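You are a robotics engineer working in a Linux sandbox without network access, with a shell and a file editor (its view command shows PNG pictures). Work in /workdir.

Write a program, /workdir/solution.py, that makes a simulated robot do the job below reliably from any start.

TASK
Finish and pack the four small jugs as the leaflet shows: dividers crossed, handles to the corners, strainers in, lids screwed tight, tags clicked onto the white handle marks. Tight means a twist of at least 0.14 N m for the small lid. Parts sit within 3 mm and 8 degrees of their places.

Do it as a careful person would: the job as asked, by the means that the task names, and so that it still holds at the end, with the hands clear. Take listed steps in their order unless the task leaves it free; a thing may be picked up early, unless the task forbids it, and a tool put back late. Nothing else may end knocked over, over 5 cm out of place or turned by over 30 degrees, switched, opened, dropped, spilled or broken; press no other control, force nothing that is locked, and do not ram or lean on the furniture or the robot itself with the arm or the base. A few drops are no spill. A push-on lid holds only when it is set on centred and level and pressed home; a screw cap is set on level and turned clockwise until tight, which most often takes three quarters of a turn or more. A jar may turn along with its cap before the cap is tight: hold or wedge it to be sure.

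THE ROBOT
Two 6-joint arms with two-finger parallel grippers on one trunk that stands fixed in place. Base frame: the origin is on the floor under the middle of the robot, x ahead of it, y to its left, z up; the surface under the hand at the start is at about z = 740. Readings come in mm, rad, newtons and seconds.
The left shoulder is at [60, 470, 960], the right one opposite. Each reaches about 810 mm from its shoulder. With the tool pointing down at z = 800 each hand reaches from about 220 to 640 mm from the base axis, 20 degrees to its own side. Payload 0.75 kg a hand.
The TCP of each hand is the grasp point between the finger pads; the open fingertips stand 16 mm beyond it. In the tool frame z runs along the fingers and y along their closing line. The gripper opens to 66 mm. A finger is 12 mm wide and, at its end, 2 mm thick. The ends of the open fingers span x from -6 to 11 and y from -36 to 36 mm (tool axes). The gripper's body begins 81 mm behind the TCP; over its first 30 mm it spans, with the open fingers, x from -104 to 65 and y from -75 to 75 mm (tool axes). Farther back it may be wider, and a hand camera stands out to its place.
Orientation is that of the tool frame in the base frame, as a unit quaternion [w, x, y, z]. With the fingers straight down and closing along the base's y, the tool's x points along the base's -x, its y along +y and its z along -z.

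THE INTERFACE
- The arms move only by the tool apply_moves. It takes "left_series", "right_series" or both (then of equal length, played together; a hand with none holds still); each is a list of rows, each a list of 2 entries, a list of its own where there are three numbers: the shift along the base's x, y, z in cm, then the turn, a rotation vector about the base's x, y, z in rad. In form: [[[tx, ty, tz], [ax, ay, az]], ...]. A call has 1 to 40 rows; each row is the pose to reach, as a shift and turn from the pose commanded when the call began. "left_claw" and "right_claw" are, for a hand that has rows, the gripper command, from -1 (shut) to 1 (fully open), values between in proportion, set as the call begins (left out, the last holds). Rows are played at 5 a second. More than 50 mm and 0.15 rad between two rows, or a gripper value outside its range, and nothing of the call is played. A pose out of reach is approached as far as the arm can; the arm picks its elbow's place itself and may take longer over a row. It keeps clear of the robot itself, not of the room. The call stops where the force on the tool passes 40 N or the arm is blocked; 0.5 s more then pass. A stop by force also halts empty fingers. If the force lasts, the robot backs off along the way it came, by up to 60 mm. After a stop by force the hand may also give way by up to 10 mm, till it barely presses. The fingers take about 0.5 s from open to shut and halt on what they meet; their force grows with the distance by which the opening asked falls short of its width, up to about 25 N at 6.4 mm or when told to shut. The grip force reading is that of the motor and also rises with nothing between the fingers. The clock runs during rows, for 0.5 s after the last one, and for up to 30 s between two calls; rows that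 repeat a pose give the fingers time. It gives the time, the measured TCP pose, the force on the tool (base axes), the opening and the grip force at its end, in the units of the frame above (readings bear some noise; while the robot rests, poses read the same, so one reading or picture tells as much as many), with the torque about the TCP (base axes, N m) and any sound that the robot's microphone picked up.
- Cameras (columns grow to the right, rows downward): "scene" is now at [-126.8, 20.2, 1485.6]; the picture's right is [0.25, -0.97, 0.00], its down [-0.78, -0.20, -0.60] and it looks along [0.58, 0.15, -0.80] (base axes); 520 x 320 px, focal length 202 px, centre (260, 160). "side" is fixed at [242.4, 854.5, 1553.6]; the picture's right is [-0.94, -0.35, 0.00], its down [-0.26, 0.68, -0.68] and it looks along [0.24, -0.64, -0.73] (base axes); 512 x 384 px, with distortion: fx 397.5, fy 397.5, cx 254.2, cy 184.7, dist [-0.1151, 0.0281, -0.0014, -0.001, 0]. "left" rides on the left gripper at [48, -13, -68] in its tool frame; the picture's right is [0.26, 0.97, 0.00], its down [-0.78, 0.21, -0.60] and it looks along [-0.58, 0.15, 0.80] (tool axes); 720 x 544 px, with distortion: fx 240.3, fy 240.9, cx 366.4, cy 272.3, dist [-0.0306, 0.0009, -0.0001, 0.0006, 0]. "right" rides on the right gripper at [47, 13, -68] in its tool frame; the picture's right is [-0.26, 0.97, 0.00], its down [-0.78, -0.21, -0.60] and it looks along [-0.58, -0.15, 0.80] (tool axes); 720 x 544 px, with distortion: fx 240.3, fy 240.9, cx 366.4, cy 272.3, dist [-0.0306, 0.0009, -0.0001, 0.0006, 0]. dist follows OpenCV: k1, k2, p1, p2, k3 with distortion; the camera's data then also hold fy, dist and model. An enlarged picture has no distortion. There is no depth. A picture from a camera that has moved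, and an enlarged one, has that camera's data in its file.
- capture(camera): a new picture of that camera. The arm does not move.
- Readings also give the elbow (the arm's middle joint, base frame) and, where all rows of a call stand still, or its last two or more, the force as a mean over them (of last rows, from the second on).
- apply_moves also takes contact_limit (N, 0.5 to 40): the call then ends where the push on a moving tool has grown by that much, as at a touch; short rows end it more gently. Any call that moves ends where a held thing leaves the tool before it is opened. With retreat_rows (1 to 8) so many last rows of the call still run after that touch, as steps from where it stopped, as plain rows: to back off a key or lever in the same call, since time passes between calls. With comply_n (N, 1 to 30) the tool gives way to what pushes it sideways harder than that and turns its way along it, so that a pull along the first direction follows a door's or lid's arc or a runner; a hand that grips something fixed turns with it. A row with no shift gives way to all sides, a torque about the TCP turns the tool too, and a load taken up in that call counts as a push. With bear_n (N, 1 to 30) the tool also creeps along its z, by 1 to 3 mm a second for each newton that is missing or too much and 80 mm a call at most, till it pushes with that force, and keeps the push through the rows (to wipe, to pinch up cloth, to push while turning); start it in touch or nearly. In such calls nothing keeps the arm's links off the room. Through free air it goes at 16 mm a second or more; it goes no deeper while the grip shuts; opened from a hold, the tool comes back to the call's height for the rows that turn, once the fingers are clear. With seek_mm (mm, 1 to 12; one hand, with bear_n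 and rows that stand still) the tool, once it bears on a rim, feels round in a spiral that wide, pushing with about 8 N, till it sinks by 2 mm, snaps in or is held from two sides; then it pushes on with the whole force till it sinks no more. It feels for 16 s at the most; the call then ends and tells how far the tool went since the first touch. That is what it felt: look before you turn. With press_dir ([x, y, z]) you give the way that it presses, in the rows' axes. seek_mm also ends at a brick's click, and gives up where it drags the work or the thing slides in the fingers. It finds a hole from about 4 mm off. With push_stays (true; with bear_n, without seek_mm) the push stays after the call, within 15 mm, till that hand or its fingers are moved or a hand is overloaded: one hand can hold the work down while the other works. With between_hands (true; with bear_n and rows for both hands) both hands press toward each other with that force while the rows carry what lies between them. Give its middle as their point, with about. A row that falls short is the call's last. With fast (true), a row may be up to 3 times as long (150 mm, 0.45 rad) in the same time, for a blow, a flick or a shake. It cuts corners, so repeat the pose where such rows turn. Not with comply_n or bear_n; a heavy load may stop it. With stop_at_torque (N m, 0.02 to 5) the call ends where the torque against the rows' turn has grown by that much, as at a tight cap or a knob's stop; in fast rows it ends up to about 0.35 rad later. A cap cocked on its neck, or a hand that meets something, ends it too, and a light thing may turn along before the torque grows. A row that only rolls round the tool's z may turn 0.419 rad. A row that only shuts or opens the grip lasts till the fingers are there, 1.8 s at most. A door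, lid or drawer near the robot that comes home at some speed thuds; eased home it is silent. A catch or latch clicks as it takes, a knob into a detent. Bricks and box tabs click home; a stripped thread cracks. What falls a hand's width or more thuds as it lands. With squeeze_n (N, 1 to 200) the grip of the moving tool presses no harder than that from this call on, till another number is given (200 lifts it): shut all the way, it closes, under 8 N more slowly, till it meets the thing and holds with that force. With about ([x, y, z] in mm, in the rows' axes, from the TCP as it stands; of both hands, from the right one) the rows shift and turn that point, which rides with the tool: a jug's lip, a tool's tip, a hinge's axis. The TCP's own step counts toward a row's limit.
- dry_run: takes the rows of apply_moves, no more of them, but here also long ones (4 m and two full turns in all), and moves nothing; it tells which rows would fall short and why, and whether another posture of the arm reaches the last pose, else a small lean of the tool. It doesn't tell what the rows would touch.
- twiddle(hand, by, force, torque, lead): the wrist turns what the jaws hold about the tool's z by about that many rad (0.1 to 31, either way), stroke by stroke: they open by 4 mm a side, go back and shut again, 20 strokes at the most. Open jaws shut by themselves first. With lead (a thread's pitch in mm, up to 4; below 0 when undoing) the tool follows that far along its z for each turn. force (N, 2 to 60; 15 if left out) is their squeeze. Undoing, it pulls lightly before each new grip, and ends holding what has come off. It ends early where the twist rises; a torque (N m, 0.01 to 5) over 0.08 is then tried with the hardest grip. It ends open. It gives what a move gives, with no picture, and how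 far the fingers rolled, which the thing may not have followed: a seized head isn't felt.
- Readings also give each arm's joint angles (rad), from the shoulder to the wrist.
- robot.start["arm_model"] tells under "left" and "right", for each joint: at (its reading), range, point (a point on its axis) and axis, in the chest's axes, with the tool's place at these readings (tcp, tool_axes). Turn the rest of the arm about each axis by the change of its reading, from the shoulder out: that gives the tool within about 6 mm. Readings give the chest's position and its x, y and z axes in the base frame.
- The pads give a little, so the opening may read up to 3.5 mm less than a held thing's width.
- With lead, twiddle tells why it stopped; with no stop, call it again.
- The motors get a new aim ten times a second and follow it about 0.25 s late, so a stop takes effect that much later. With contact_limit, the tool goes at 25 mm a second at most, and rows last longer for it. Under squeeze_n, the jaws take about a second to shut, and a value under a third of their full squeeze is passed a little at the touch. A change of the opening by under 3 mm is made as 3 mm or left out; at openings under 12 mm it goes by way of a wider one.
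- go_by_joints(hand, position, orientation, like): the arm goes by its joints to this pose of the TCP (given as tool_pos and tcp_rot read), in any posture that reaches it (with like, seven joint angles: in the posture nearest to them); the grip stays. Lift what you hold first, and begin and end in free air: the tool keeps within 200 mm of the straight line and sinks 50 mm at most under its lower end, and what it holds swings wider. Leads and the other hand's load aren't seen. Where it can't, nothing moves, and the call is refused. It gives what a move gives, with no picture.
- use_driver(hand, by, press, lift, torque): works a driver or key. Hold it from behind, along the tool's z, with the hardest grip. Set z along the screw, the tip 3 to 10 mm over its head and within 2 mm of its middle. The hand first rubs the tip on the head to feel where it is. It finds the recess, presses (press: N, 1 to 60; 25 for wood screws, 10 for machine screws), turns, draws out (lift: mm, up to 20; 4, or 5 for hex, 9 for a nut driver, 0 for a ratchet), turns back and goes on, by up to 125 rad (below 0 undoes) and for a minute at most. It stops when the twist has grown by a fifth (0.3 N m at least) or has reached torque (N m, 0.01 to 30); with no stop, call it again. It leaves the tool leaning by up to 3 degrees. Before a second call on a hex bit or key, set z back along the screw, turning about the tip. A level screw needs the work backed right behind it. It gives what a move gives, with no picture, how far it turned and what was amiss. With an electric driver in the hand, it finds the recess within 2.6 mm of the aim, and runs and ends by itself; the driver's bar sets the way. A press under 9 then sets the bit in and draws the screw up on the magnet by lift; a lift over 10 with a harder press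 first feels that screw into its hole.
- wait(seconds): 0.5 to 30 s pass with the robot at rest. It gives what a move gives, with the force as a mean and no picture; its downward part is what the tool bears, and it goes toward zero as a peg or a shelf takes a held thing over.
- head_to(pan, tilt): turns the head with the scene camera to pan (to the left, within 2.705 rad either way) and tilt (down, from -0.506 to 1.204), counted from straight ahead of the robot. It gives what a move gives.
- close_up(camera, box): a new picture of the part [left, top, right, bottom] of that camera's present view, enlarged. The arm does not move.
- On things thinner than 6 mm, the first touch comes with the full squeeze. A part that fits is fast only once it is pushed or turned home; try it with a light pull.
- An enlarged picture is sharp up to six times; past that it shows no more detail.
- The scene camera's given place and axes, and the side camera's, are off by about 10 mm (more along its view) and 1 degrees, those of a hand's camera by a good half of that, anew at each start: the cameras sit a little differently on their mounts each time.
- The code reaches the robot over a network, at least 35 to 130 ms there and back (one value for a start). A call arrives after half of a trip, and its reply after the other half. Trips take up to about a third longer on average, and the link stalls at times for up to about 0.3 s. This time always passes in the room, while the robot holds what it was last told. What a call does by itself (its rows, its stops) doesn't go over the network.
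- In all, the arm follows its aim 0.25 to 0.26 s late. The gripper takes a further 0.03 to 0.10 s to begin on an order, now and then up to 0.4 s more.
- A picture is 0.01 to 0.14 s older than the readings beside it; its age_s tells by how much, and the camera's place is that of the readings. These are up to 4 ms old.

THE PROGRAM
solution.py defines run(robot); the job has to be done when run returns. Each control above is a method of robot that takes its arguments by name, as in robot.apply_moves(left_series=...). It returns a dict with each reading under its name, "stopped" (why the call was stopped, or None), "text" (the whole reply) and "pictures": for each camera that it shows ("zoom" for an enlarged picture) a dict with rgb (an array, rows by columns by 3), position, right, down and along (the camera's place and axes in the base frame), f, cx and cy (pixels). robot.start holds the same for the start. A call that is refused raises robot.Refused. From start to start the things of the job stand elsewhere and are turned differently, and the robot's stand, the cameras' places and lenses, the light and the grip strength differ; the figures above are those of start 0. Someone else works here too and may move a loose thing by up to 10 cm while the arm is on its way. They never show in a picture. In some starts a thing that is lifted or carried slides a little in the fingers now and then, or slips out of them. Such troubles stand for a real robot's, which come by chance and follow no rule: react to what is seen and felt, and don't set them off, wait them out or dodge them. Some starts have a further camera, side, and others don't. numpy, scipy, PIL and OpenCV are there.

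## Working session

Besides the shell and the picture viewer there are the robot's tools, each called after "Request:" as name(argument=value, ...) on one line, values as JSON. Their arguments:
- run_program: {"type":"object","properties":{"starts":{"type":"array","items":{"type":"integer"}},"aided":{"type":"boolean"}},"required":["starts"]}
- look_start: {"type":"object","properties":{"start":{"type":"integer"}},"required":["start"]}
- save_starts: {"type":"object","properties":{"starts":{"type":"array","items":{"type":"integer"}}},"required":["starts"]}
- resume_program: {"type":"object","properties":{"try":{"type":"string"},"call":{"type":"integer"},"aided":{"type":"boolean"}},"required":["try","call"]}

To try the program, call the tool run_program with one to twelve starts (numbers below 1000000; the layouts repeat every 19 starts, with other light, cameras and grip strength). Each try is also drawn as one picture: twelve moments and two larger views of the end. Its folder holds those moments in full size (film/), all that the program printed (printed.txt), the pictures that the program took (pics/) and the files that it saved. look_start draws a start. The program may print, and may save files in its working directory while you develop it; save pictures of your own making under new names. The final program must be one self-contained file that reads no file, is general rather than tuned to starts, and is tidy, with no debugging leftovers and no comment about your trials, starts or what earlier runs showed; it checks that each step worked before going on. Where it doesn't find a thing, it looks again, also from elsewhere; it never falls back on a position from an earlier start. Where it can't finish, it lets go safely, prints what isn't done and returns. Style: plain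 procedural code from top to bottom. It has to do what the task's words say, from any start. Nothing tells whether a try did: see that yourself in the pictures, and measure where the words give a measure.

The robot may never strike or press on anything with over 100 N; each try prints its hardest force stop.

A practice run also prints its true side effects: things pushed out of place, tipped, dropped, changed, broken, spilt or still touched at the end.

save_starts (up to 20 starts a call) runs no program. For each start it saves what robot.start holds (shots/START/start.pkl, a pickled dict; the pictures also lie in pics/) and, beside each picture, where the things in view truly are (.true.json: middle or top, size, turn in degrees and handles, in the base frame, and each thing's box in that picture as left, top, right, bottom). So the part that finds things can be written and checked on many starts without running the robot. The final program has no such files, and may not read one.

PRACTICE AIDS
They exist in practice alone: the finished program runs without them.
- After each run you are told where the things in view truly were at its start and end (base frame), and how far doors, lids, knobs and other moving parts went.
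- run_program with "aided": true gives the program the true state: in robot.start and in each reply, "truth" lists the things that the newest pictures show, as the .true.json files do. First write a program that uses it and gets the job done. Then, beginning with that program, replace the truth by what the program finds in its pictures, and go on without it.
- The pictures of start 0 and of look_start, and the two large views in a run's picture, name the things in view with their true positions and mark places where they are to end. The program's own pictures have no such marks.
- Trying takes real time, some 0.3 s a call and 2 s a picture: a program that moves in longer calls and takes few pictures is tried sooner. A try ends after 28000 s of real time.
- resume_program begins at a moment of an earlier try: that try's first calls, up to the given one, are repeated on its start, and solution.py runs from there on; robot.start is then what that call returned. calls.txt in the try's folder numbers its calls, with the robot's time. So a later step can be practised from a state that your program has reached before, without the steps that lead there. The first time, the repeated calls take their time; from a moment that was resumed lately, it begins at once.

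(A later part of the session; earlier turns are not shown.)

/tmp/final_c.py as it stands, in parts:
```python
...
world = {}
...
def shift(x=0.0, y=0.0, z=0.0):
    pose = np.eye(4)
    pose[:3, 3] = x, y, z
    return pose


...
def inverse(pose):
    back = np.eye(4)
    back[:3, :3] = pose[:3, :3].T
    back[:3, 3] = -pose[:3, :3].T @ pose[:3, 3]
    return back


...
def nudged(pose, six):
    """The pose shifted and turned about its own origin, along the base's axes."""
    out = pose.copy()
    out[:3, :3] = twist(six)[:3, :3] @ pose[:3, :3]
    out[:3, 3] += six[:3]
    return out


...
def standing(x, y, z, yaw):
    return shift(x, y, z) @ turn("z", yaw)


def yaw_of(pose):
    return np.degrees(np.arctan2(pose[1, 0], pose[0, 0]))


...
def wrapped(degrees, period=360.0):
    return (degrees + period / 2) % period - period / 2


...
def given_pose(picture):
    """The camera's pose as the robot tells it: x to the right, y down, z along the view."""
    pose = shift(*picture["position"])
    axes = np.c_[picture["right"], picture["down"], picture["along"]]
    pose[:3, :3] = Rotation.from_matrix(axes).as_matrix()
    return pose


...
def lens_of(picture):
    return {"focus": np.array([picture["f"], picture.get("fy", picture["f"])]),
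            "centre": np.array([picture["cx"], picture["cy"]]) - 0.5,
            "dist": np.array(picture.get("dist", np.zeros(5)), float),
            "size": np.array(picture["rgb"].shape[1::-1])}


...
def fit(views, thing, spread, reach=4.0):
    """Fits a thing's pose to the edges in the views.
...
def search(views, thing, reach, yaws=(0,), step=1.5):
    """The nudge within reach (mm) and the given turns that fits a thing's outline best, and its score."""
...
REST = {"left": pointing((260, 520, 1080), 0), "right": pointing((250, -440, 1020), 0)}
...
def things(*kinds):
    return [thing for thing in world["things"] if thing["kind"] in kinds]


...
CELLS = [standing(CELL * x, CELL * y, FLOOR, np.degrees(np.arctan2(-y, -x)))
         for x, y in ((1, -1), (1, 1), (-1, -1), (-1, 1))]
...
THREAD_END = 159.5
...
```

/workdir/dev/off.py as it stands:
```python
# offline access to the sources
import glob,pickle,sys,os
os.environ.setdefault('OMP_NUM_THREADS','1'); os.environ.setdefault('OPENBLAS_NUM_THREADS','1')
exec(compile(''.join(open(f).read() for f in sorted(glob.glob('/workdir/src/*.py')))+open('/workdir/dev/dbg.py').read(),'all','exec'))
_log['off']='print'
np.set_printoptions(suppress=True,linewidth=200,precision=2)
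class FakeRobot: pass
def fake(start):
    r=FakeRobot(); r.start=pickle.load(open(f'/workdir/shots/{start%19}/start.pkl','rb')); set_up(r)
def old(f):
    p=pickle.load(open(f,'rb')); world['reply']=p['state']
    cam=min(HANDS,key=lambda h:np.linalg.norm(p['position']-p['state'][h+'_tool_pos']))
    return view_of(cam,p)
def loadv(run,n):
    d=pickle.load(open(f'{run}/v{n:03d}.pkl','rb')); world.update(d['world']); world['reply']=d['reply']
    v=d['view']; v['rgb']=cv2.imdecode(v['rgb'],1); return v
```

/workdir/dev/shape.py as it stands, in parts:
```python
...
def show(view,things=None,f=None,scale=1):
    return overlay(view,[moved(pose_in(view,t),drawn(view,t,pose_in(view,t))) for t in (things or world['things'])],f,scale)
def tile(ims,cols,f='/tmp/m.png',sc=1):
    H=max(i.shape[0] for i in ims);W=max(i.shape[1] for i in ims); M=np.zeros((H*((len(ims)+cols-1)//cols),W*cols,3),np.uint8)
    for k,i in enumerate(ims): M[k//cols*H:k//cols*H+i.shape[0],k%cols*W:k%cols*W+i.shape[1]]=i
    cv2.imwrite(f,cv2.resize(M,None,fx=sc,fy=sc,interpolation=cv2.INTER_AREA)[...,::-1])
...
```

View /tmp/m1.png

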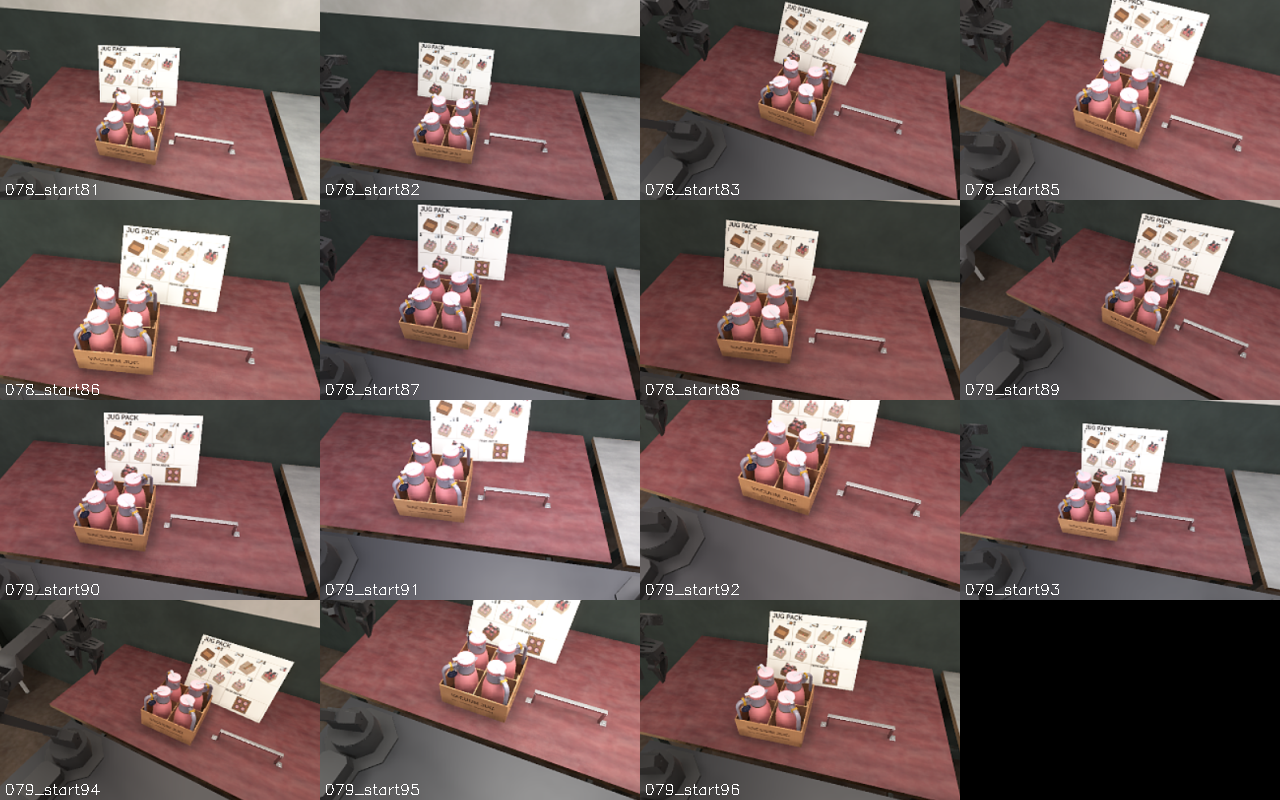

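View /tmp/m.png

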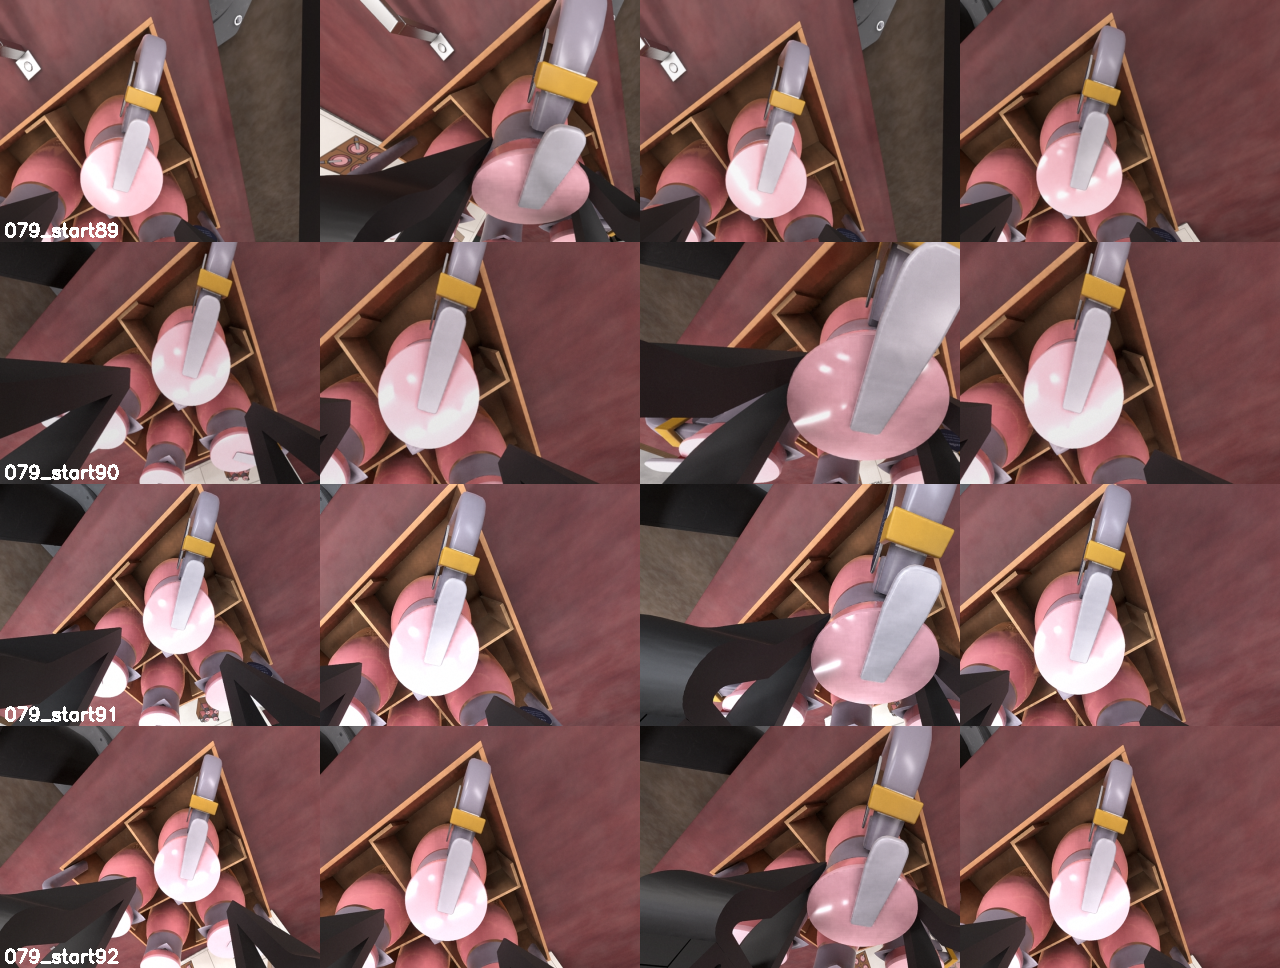

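```bash
cd /workdir; cat runs/079_start90/pics/$(ls runs/079_start90/pics | grep zoom.json | sort -n | tail -1); echo; ls runs/079_start90/pics | grep png | sort -n | tr '\n' ' ' | sed 's/_zoom.png/z/g; s/.png//g' | cut -c1-1800; cat dev/shape.py | head -30; cat dev/sheet.py
```

```text
{"position": [366.9, 315.0, 1066.2], "right": [0.5581, 0.8291, -0.0331], "down": [0.7021, -0.4506, 0.5514], "along": [0.4422, -0.331, -0.8336], "f": 463.0, "cx": 246.8, "cy": 562.3, "age_s": 0.087}
000_left 000_right 000_scene 000_side 005_left 008_left 010_left 013_left 015_left 018_left 020_left 023_left 025_left 027_left 030_right 032_right 035_right 037_right 040_right 042_right 045_right 048_left 050_left 052_left 055_left 057_left 061_right 063_right 066_right 068_right 072z 074z 084z 087z 089z 090_right 092z 093_right 095z 097z 099z 112_left 115z 117z 119z 132z 133_left 142_left 154z 157_left 158z 162z 164z 175z 177z 179z 195z 196z 197_left 203_left 216z 217z 222_left 223z 225z 227z 236z 239z 240z 250z 251z 257z 258z 260z 263z 271z 275z 276z 285z 286z 296z 297z 299z 301_left 310z 313z 314z 323z 324z 331z 332z 334z 337_left 345z 347z 348z 356z 357z 368z 369z 371z 373z 381z 382z 398z 399z 401z 403z 412z 413z 423z 424z 427z 429z 437z 438_left 448_left 449z 453z 455z 463z 470z 475z 477z 484z 485z 495z 496z 498z 500z 507z 508_left 527z 529z 559z 560z 561_left 562z 564z 566z 574_left 589_left 590z 592z 594z 602z 603z 605z 606z 618z 621z 636z 638z 668z 669z 670z 671z 673z 675z 684_left 694_left 695z 697z 700z 708_left 714_left 715z 718z 720z 727z 735z 739z 741z 748z 749_left 767z 769z 797z 798z 799_left 800z 802z 804z 812_left 819_left 820z 824z 826z 834z 841z 844z 846z 855z 856_left 870z 872z 887z 889z 917z 918z 919z 920z 922z 924z 931z 932z 935z 936_left 953z 957z 959z 966z 967z 969z 970z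 974z 975_right 993z 996z 998z 1008z 1009z 1013z 1014_left 1037z 1040z 1042z 1050z 1051z 1054z 1055_right 1073z 1076z 1078z 1086z 1087z 1091z 1092z 1117z 1121z 1123z 1131z 1132z 1135z 1136_right 1154z 1157z 1159z 1166z 1167z 1172z 1173z 1201z 1202_left 1203z 1205_left 1206z 1208z 1210z 1218_left 1224_left 1225z 1227z 1229z 1237_left 1243_left 1244z 1245_left 1246z 1248z 1250z 1259_left 1265_left 1266z 1268z 1270z 1278_left 1284_left 1285z 1288_left 1289z 1291z 1292z 1294z 1296_l
from scipy.optimize import least_squares
def overlay(view,rowsets,f=None,scale=1,reach=None):
    im=cv2.resize(view['rgb'],None,fx=scale,fy=scale,interpolation=cv2.INTER_CUBIC)
    for rows in rowsets:
        if len(rows)==0: continue
        for p in project(view,rows[:,:3]):
            if np.isfinite(p).all(): cv2.circle(im,tuple(int(v) for v in ((p+0.5)*scale-0.5)*16),16,(0,255,0),-1,cv2.LINE_AA,4)
    if f: cv2.imwrite(f,im[...,::-1])
    return im
def show(view,things=None,f=None,scale=1):
    return overlay(view,[moved(pose_in(view,t),drawn(view,t,pose_in(view,t))) for t in (things or world['things'])],f,scale)
def tile(ims,cols,f='/tmp/m.png',sc=1):
    H=max(i.shape[0] for i in ims);W=max(i.shape[1] for i in ims); M=np.zeros((H*((len(ims)+cols-1)//cols),W*cols,3),np.uint8)
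    for k,i in enumerate(ims): M[k//cols*H:k//cols*H+i.shape[0],k%cols*W:k%cols*W+i.shape[1]]=i
    cv2.imwrite(f,cv2.resize(M,None,fx=sc,fy=sc,interpolation=cv2.INTER_AREA)[...,::-1])
def shapefit(items,x0,sd,reaches):
    """items: list of (view, fn(x)->rows in base frame with constant count, visible fn(rows))"""
    x=np.array(x0,float); sd=np.array(sd,float)
    for reach in reaches:
        A=np.diag(sd**-2); b=-(x-x0)/sd**2; tot=[]
        for view,fn,vis,idx in items:
            rows=fn(x); ok=vis(rows,x); r=rows[ok]
            if len(r)<3: continue
            px,ac,off,sure=nearest_edges(view,r,reach); J=np.zeros((len(r),len(x)))
            for k in idx:
                d=x.copy(); d[k]+=sd[k]*1e-3; J[:,k]=((project(view,fn(d)[ok][:,:3])-px)*ac).sum(1)/(sd[k]*1e-3)
            w=sure/(1+(off/(0.5*reach))**2)**2; A+=J.T*w@J; b+=J.T@(w*off); tot+=list(off[sure>0.2])
        x+=np.linalg.solve(A,b)
    print('n',len(tot),'mad px',1.48*np.median(np.abs(tot))); return x,np.sqrt(np.diag(np.linalg.inv(A)))
def warp(view,pose,axes,lo,hi,at,ppm,grid=10):
import cv2,numpy as np,json,sys,glob,re,os
run=sys.argv[1]; names=sys.argv[2:]; w=480; ims=[]
for n in names:
    f=glob.glob('runs/%s/pics/%03d_*.png'%(run,int(n)))[0]; im=cv2.resize(cv2.imread(f),(w,int(w*544/720))); j=json.load(open(f[:-3]+'json'))
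    cv2.putText(im,os.path.basename(f)+' '+str(np.round(j['position'])),(5,15),0,0.5,(0,255,255),1); ims.append(im)
while len(ims)%3: ims.append(0*ims[0])
cv2.imwrite('/tmp/m.png',np.vstack([np.hstack(ims[i:i+3]) for i in range(0,len(ims),3)]))
```

```bash
cd /workdir; python dev/sheet.py 079_start90 142 195 196 197 216 217 222 223 225 227 236 239
```

```text
(no output)
```

View /tmp/m.png

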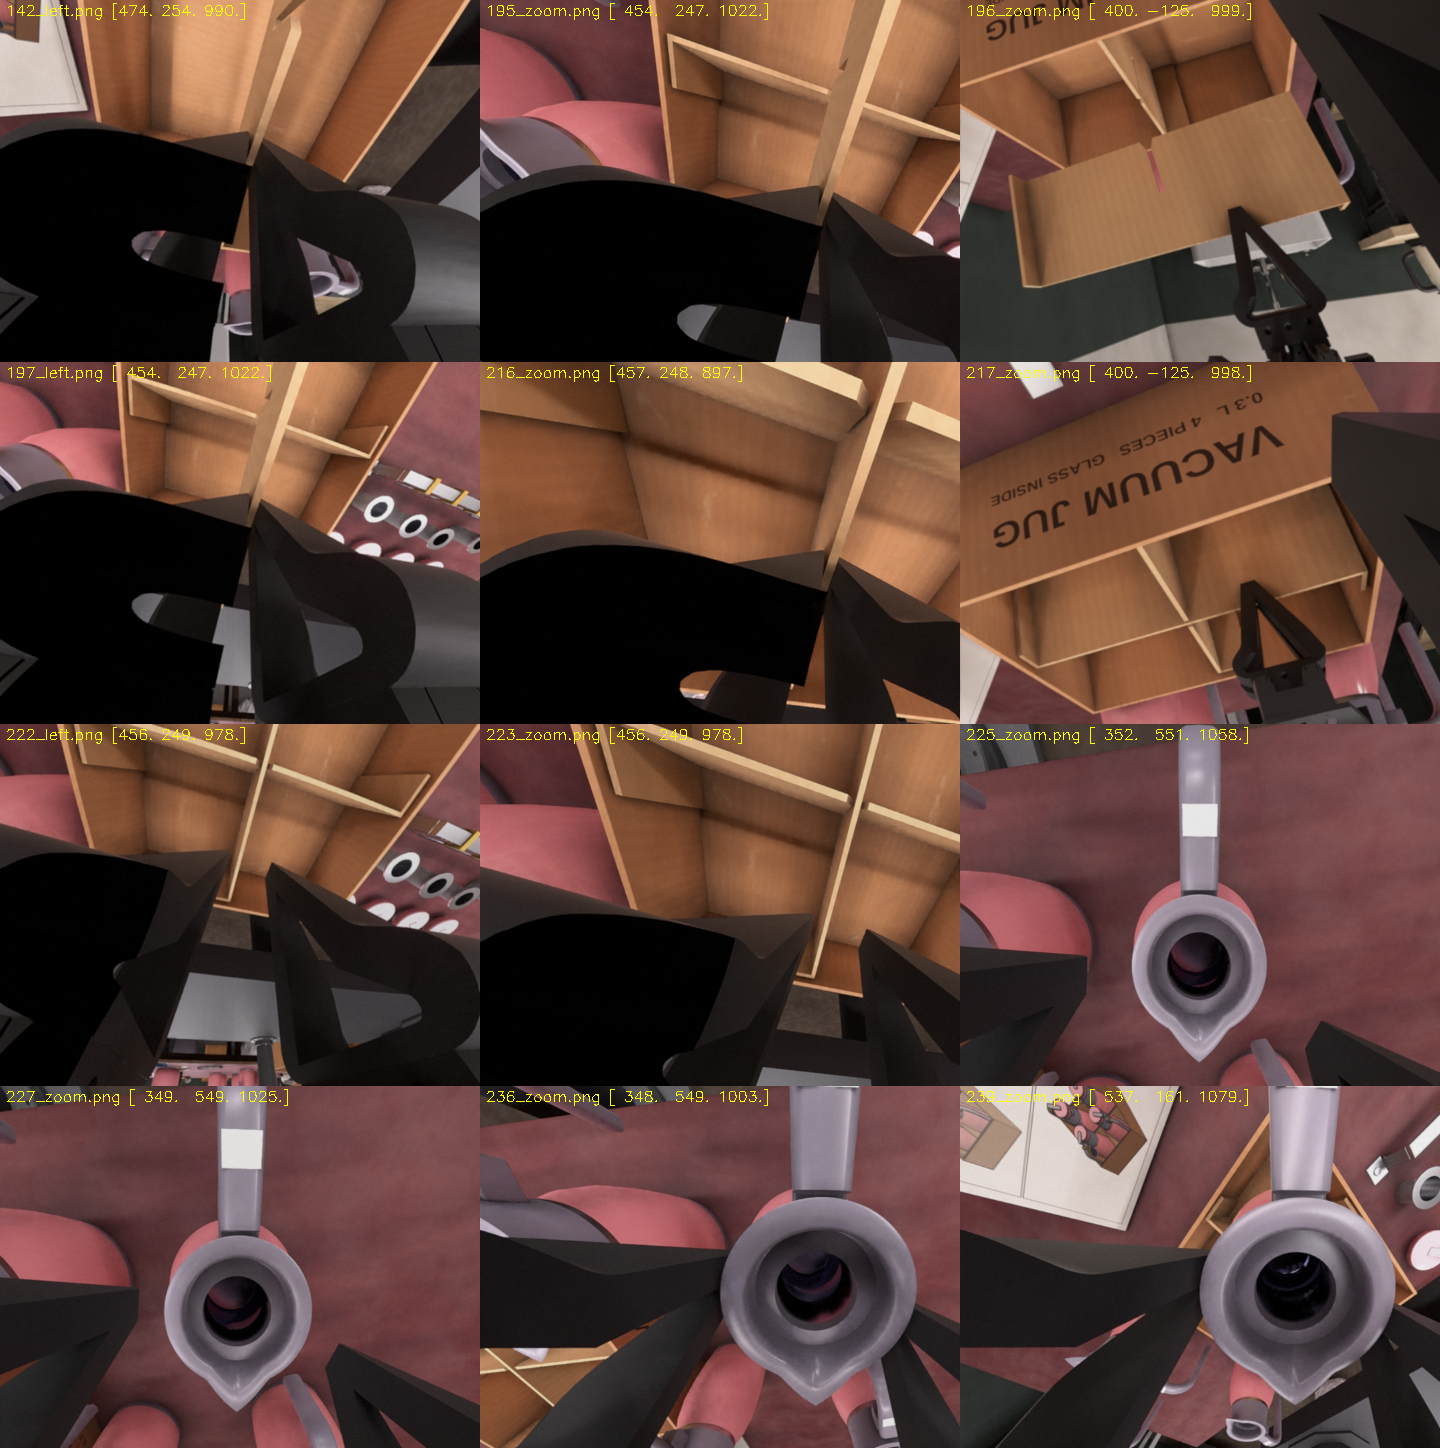

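```bash
cd /workdir; cat > dev/divmeas.py <<'EOF'
exec(open('/workdir/dev/off.py').read()); exec(open('/workdir/dev/shape.py').read())
import json,re
def trace(*a): pass
run=sys.argv[1]; cx,cy,cyaw=map(float,sys.argv[2:5]); dyaw=float(sys.argv[5])
fake(int(run.split('start')[1]))
files=sorted(glob.glob(f'runs/{run}/pics/*.json'),key=lambda s:int(re.search(r'pics/(\d+)_',s).group(1)))[-int(sys.argv[6]):]
ims=[]
for f in files:
    j=json.load(open(f)); j['rgb']=cv2.imread(f[:-4]+'png')[...,::-1].copy()
    if j['position'][2]<1030 or 'right' in f: continue
    v=dict(lens_of(j),camera='left',rgb=j['rgb'],pose=given_pose(j)); v['tools']={'left':v['pose']@inverse(world['left']['mount']),'right':REST['right']}; v['gaps']={'left':66,'right':66}
    C=standing(cx,cy,740,0 if abs(wrapped(cyaw,90))==0 else wrapped(cyaw,90))
    carton={'kind':'carton','pose':C,'on':None}; T=[carton]
    d={'kind':'divider','pose':C@standing(0,0,4,-90+dyaw),'on':carton}; c={'kind':'cross divider','pose':C@standing(0,0,4,0),'on':carton}; T+=[d,c]
    for cell in CELLS:
        jug={'kind':'jug','pose':C@cell,'on':carton}; T+=[jug,{'kind':'lid','pose':C@cell@shift(z=THREAD_END),'on':jug,'tight':True}]
    world['things']=T
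    # move the camera till carton and jugs fit
    best=max((search([v],carton,30,range(-6,7,1),2.0),),key=lambda b:b[1]); P=nudged(C,best[0]); v['pose']=C@inverse(P)@v['pose']
    for reach in (10,6,3):
        A=np.diag(np.array([10,10,10,3,3,3.])**-2); b=np.zeros(6)
        for t in [carton]+things('jug'):
            n,I,fo=fit([v],t,(6,6,6,2,2,2),reach); M=np.eye(6); r=t['pose'][:3,3]-C[:3,3]
            M[:3,3:]=np.radians(np.cross(np.eye(3),r).T); w=1 if t is carton else 0.03; A+=w*M.T@I@M; b+=w*M.T@I@n
        v['pose']=C@inverse(nudged(C,np.linalg.solve(A,b)))@v['pose']
    v['tools']['left']=v['pose']@inverse(world['left']['mount'])
    out=[]
    for t in (carton,d,c):
        n,I,fo=fit([v],t,(3,3,.1,.1,.1,3),4); t['pose']=nudged(t['pose'],n); out.append((fo,np.sqrt(np.diag(np.linalg.inv(I+1e-2*np.eye(6)+np.diag([0,0,100,100,100,0]))))[:2]))
    o=inverse(carton['pose'])@d['pose']; o2=inverse(carton['pose'])@c['pose']
    print(os.path.basename(f),'div',o[:2,3],round(yaw_of(o),1),'cross',o2[:2,3],round(yaw_of(o2),1),[round(x[0],2) for x in out],out[1][1]); ims.append(show(v,[carton,d,c]))
tile(ims[-6:],3,sc=.65)
EOF
python dev/divmeas.py 079_start90 453 231 -90 3 34
```

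```text
1205_left.json div [-0.99 -0.51] -88.9 cross [ 0.68 -2.43] -0.1 [np.float64(0.92), np.float64(0.76), np.float64(0.89)] [0.28 0.26]
1206_zoom.json div [-1.2  -0.39] -89.1 cross [ 0.76 -2.12] -0.2 [np.float64(0.92), np.float64(0.84), np.float64(0.82)] [0.19 0.16]
1208_zoom.json div [-1.21 -0.35] -89.2 cross [ 0.76 -2.11] -0.2 [np.float64(0.93), np.float64(0.8), np.float64(0.79)] [0.18 0.17]
1224_left.json div [-1.07 -0.62] -89.1 cross [ 0.61 -2.12] -0.1 [np.float64(0.94), np.float64(0.75), np.float64(0.82)] [0.28 0.26]
1225_zoom.json div [-1.2 -0.4] -89.3 cross [ 0.79 -1.83] -0.3 [np.float64(0.96), np.float64(0.83), np.float64(0.74)] [0.17 0.16]
1227_zoom.json div [-1.2  -0.37] -89.3 cross [ 0.8  -1.84] -0.3 [np.float64(0.9), np.float64(0.83), np.float64(0.76)] [0.17 0.17]
1243_left.json div [ 1.87 -0.1 ] -85.4 cross [-0.89 -3.39] 1.4 [np.float64(0.87), np.float64(0.52), np.float64(0.84)] [0.31 0.33]
1244_zoom.json div [2.24 0.04] -85.3 cross [-0.83 -3.04] 1.3 [np.float64(0.79), np.float64(0.41), np.float64(0.77)] [0.22 0.22]
1245_left.json div [2.17 0.02] -85.3 cross [-0.86 -3.22] 1.5 [np.float64(0.88), np.float64(0.54), np.float64(0.82)] [0.3  0.33]
1246_zoom.json div [2.05 0.04] -85.3 cross [-0.85 -3.23] 1.3 [np.float64(0.76), np.float64(0.43), np.float64(0.75)] [0.2  0.24]
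1248_zoom.json div [-0.11 -0.69] -86.6 cross [-0.69 -2.11] 3.0 [np.float64(0.67), np.float64(0.15), np.float64(0.62)] [0.23 0.24]
1265_left.json div [-3.38 -0.22] -87.1 cross [-1.63 -1.14] -0.4 [np.float64(0.91), np.float64(0.88), np.float64(0.76)] [0.18 0.2 ]
1266_zoom.json div [0.2  0.24] -87.1 cross [-1.5  -1.61] -0.4 [np.float64(0.92), np.float64(0.31), np.float64(0.81)] [0.23 0.17]
1268_zoom.json div [0.78 0.91] -84.9 cross [-1.44 -1.54] -0.3 [np.float64(0.93), np.float64(0.5), np.float64(0.79)] [0.27 0.19]
1284_left.json div [0.65 0.21] -86.9 cross [-1.54 -2.23] -0.0 [np.float64(0.93), np.float64(0.34), np.float64(0.89)] [0.44 0.33]
1285_zoom.json div [-1.21  0.49] -85.7 cross [-1.51 -1.96] -0.1 [np.float64(0.96), np.float64(0.59), np.float64(0.84)] [0.39 0.19]
1288_left.json div [-2.93 -0.46] -87.0 cross [-1.32 -1.44] 0.1 [np.float64(0.96), np.float64(0.9), np.float64(0.88)] [0.23 0.22]
1289_zoom.json div [-3.09 -0.28] -87.2 cross [-1.55 -1.75] 0.0 [np.float64(0.97), np.float64(0.88), np.float64(0.88)] [0.16 0.16]
1291_zoom.json div [-2.12  0.09] -87.1 cross [-1.36 -0.7 ] -0.1 [np.float64(0.85), np.float64(0.89), np.float64(0.86)] [0.18 0.14]
1292_zoom.json div [-1.    0.52] -86.1 cross [ 0.91 -1.99] -2.5 [np.float64(0.47), np.float64(0.28), np.float64(0.14)] [0.33 0.37]
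1294_zoom.json div [-2.41  1.07] -84.6 cross [-2.48 -1.66] 0.8 [np.float64(0.6), np.float64(0.38), np.float64(0.76)] [0.26 0.17]
1310_zoom.json div [-2.01  0.12] -87.1 cross [-1.38 -0.81] -0.0 [np.float64(0.85), np.float64(0.86), np.float64(0.87)] [0.18 0.14]
1311_zoom.json div [-1.2   1.79] -85.3 cross [-0.95 -3.54] -1.7 [np.float64(0.49), np.float64(0.23), np.float64(0.13)] [0.31 0.28]
```

```bash
cd /workdir; grep -n wait runs/079_start91/calls.txt | head; ls runs/079_start91/pics | grep png | sort -n | tr '\n' ' ' | sed 's/_zoom.png/z/g; s/.png//g' | cut -c150-900
```

```text
481:481 732.1 s wait
483:483 734.2 s wait
1133:1133 1624.0 s wait
1136:1136 1629.2 s wait
35_right 037_right 040_right 042_right 045_right 048z 050z 051_right 052z 053z 055z 058z 069_left 071z 074z 077z 091z 092z 101_left 113z 117_left 118z 120_right 122_right 131_right 134z 136z 150z 151z 152z 159_left 173z 174z 178_left 179z 184z 186z 195_left 199_left 200_left 209_left 210_left 222_left 223z 225z 227z 236z 240z 241z 249z 250z 255z 256z 259z 261z 269z 271z 272z 281z 282z 287z 288z 290z 292_left 303z 305z 306z 315z 316z 324z 325z 327z 329z 338z 339z 348z 349z 353z 355z 364z 365z 374z 375z 377z 379z 388z 389_left 399_left 400z 404z 406z 413z 420z 424z 426z 433z 434z 443z 444z 447z 449z 456z 457z 478z 480z 510z 511z 512z 513z 516z 518z 532z 533_right 534z 538z 540z 549z 550z 562z 564z 580z 582z 610z 611z 612z 613z 615z 618z 626_le
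```

```bash
cd /workdir; sed -n 505,545p runs/079_start91/calls.txt | tr '\n' ';' | cut -c1-900; echo; python dev/sheet.py 079_start91 478 480 510 511 516 518 532 533 534; python -c "
import cv2;a=cv2.imread('/tmp/m.png');cv2.imwrite('/tmp/m.png',cv2.resize(a,None,fx=.75,fy=.75,interpolation=cv2.INTER_AREA))"
```

```text
505 774.2 s apply_moves;506 775.2 s apply_moves;507 776.1 s apply_moves;508 777.1 s apply_moves;509 778.1 s apply_moves;510 779.1 s apply_moves;511 779.8 s apply_moves;512 781.2 s apply_moves;513 783.6 s apply_moves;514 787.0 s apply_moves;515 787.1 s close_up;516 788.7 s apply_moves;517 788.8 s close_up;518 790.1 s apply_moves;519 791.2 s apply_moves;520 792.4 s apply_moves;521 794.0 s apply_moves;522 795.0 s apply_moves;523 797.1 s apply_moves;524 798.1 s apply_moves;525 800.3 s apply_moves;526 801.2 s apply_moves;527 803.4 s apply_moves;528 805.0 s apply_moves;529 807.4 s apply_moves;530 813.1 s apply_moves;531 814.7 s apply_moves;532 814.7 s close_up;533 816.3 s apply_moves;534 816.4 s close_up;535 817.9 s apply_moves;536 819.2 s apply_moves;537 820.4 s apply_moves;538 822.0 s apply_moves;539 823.0 s apply_moves;540 825.1 s apply_moves;541 826.1 s apply_moves;542 828.3 s apply_moves;
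```

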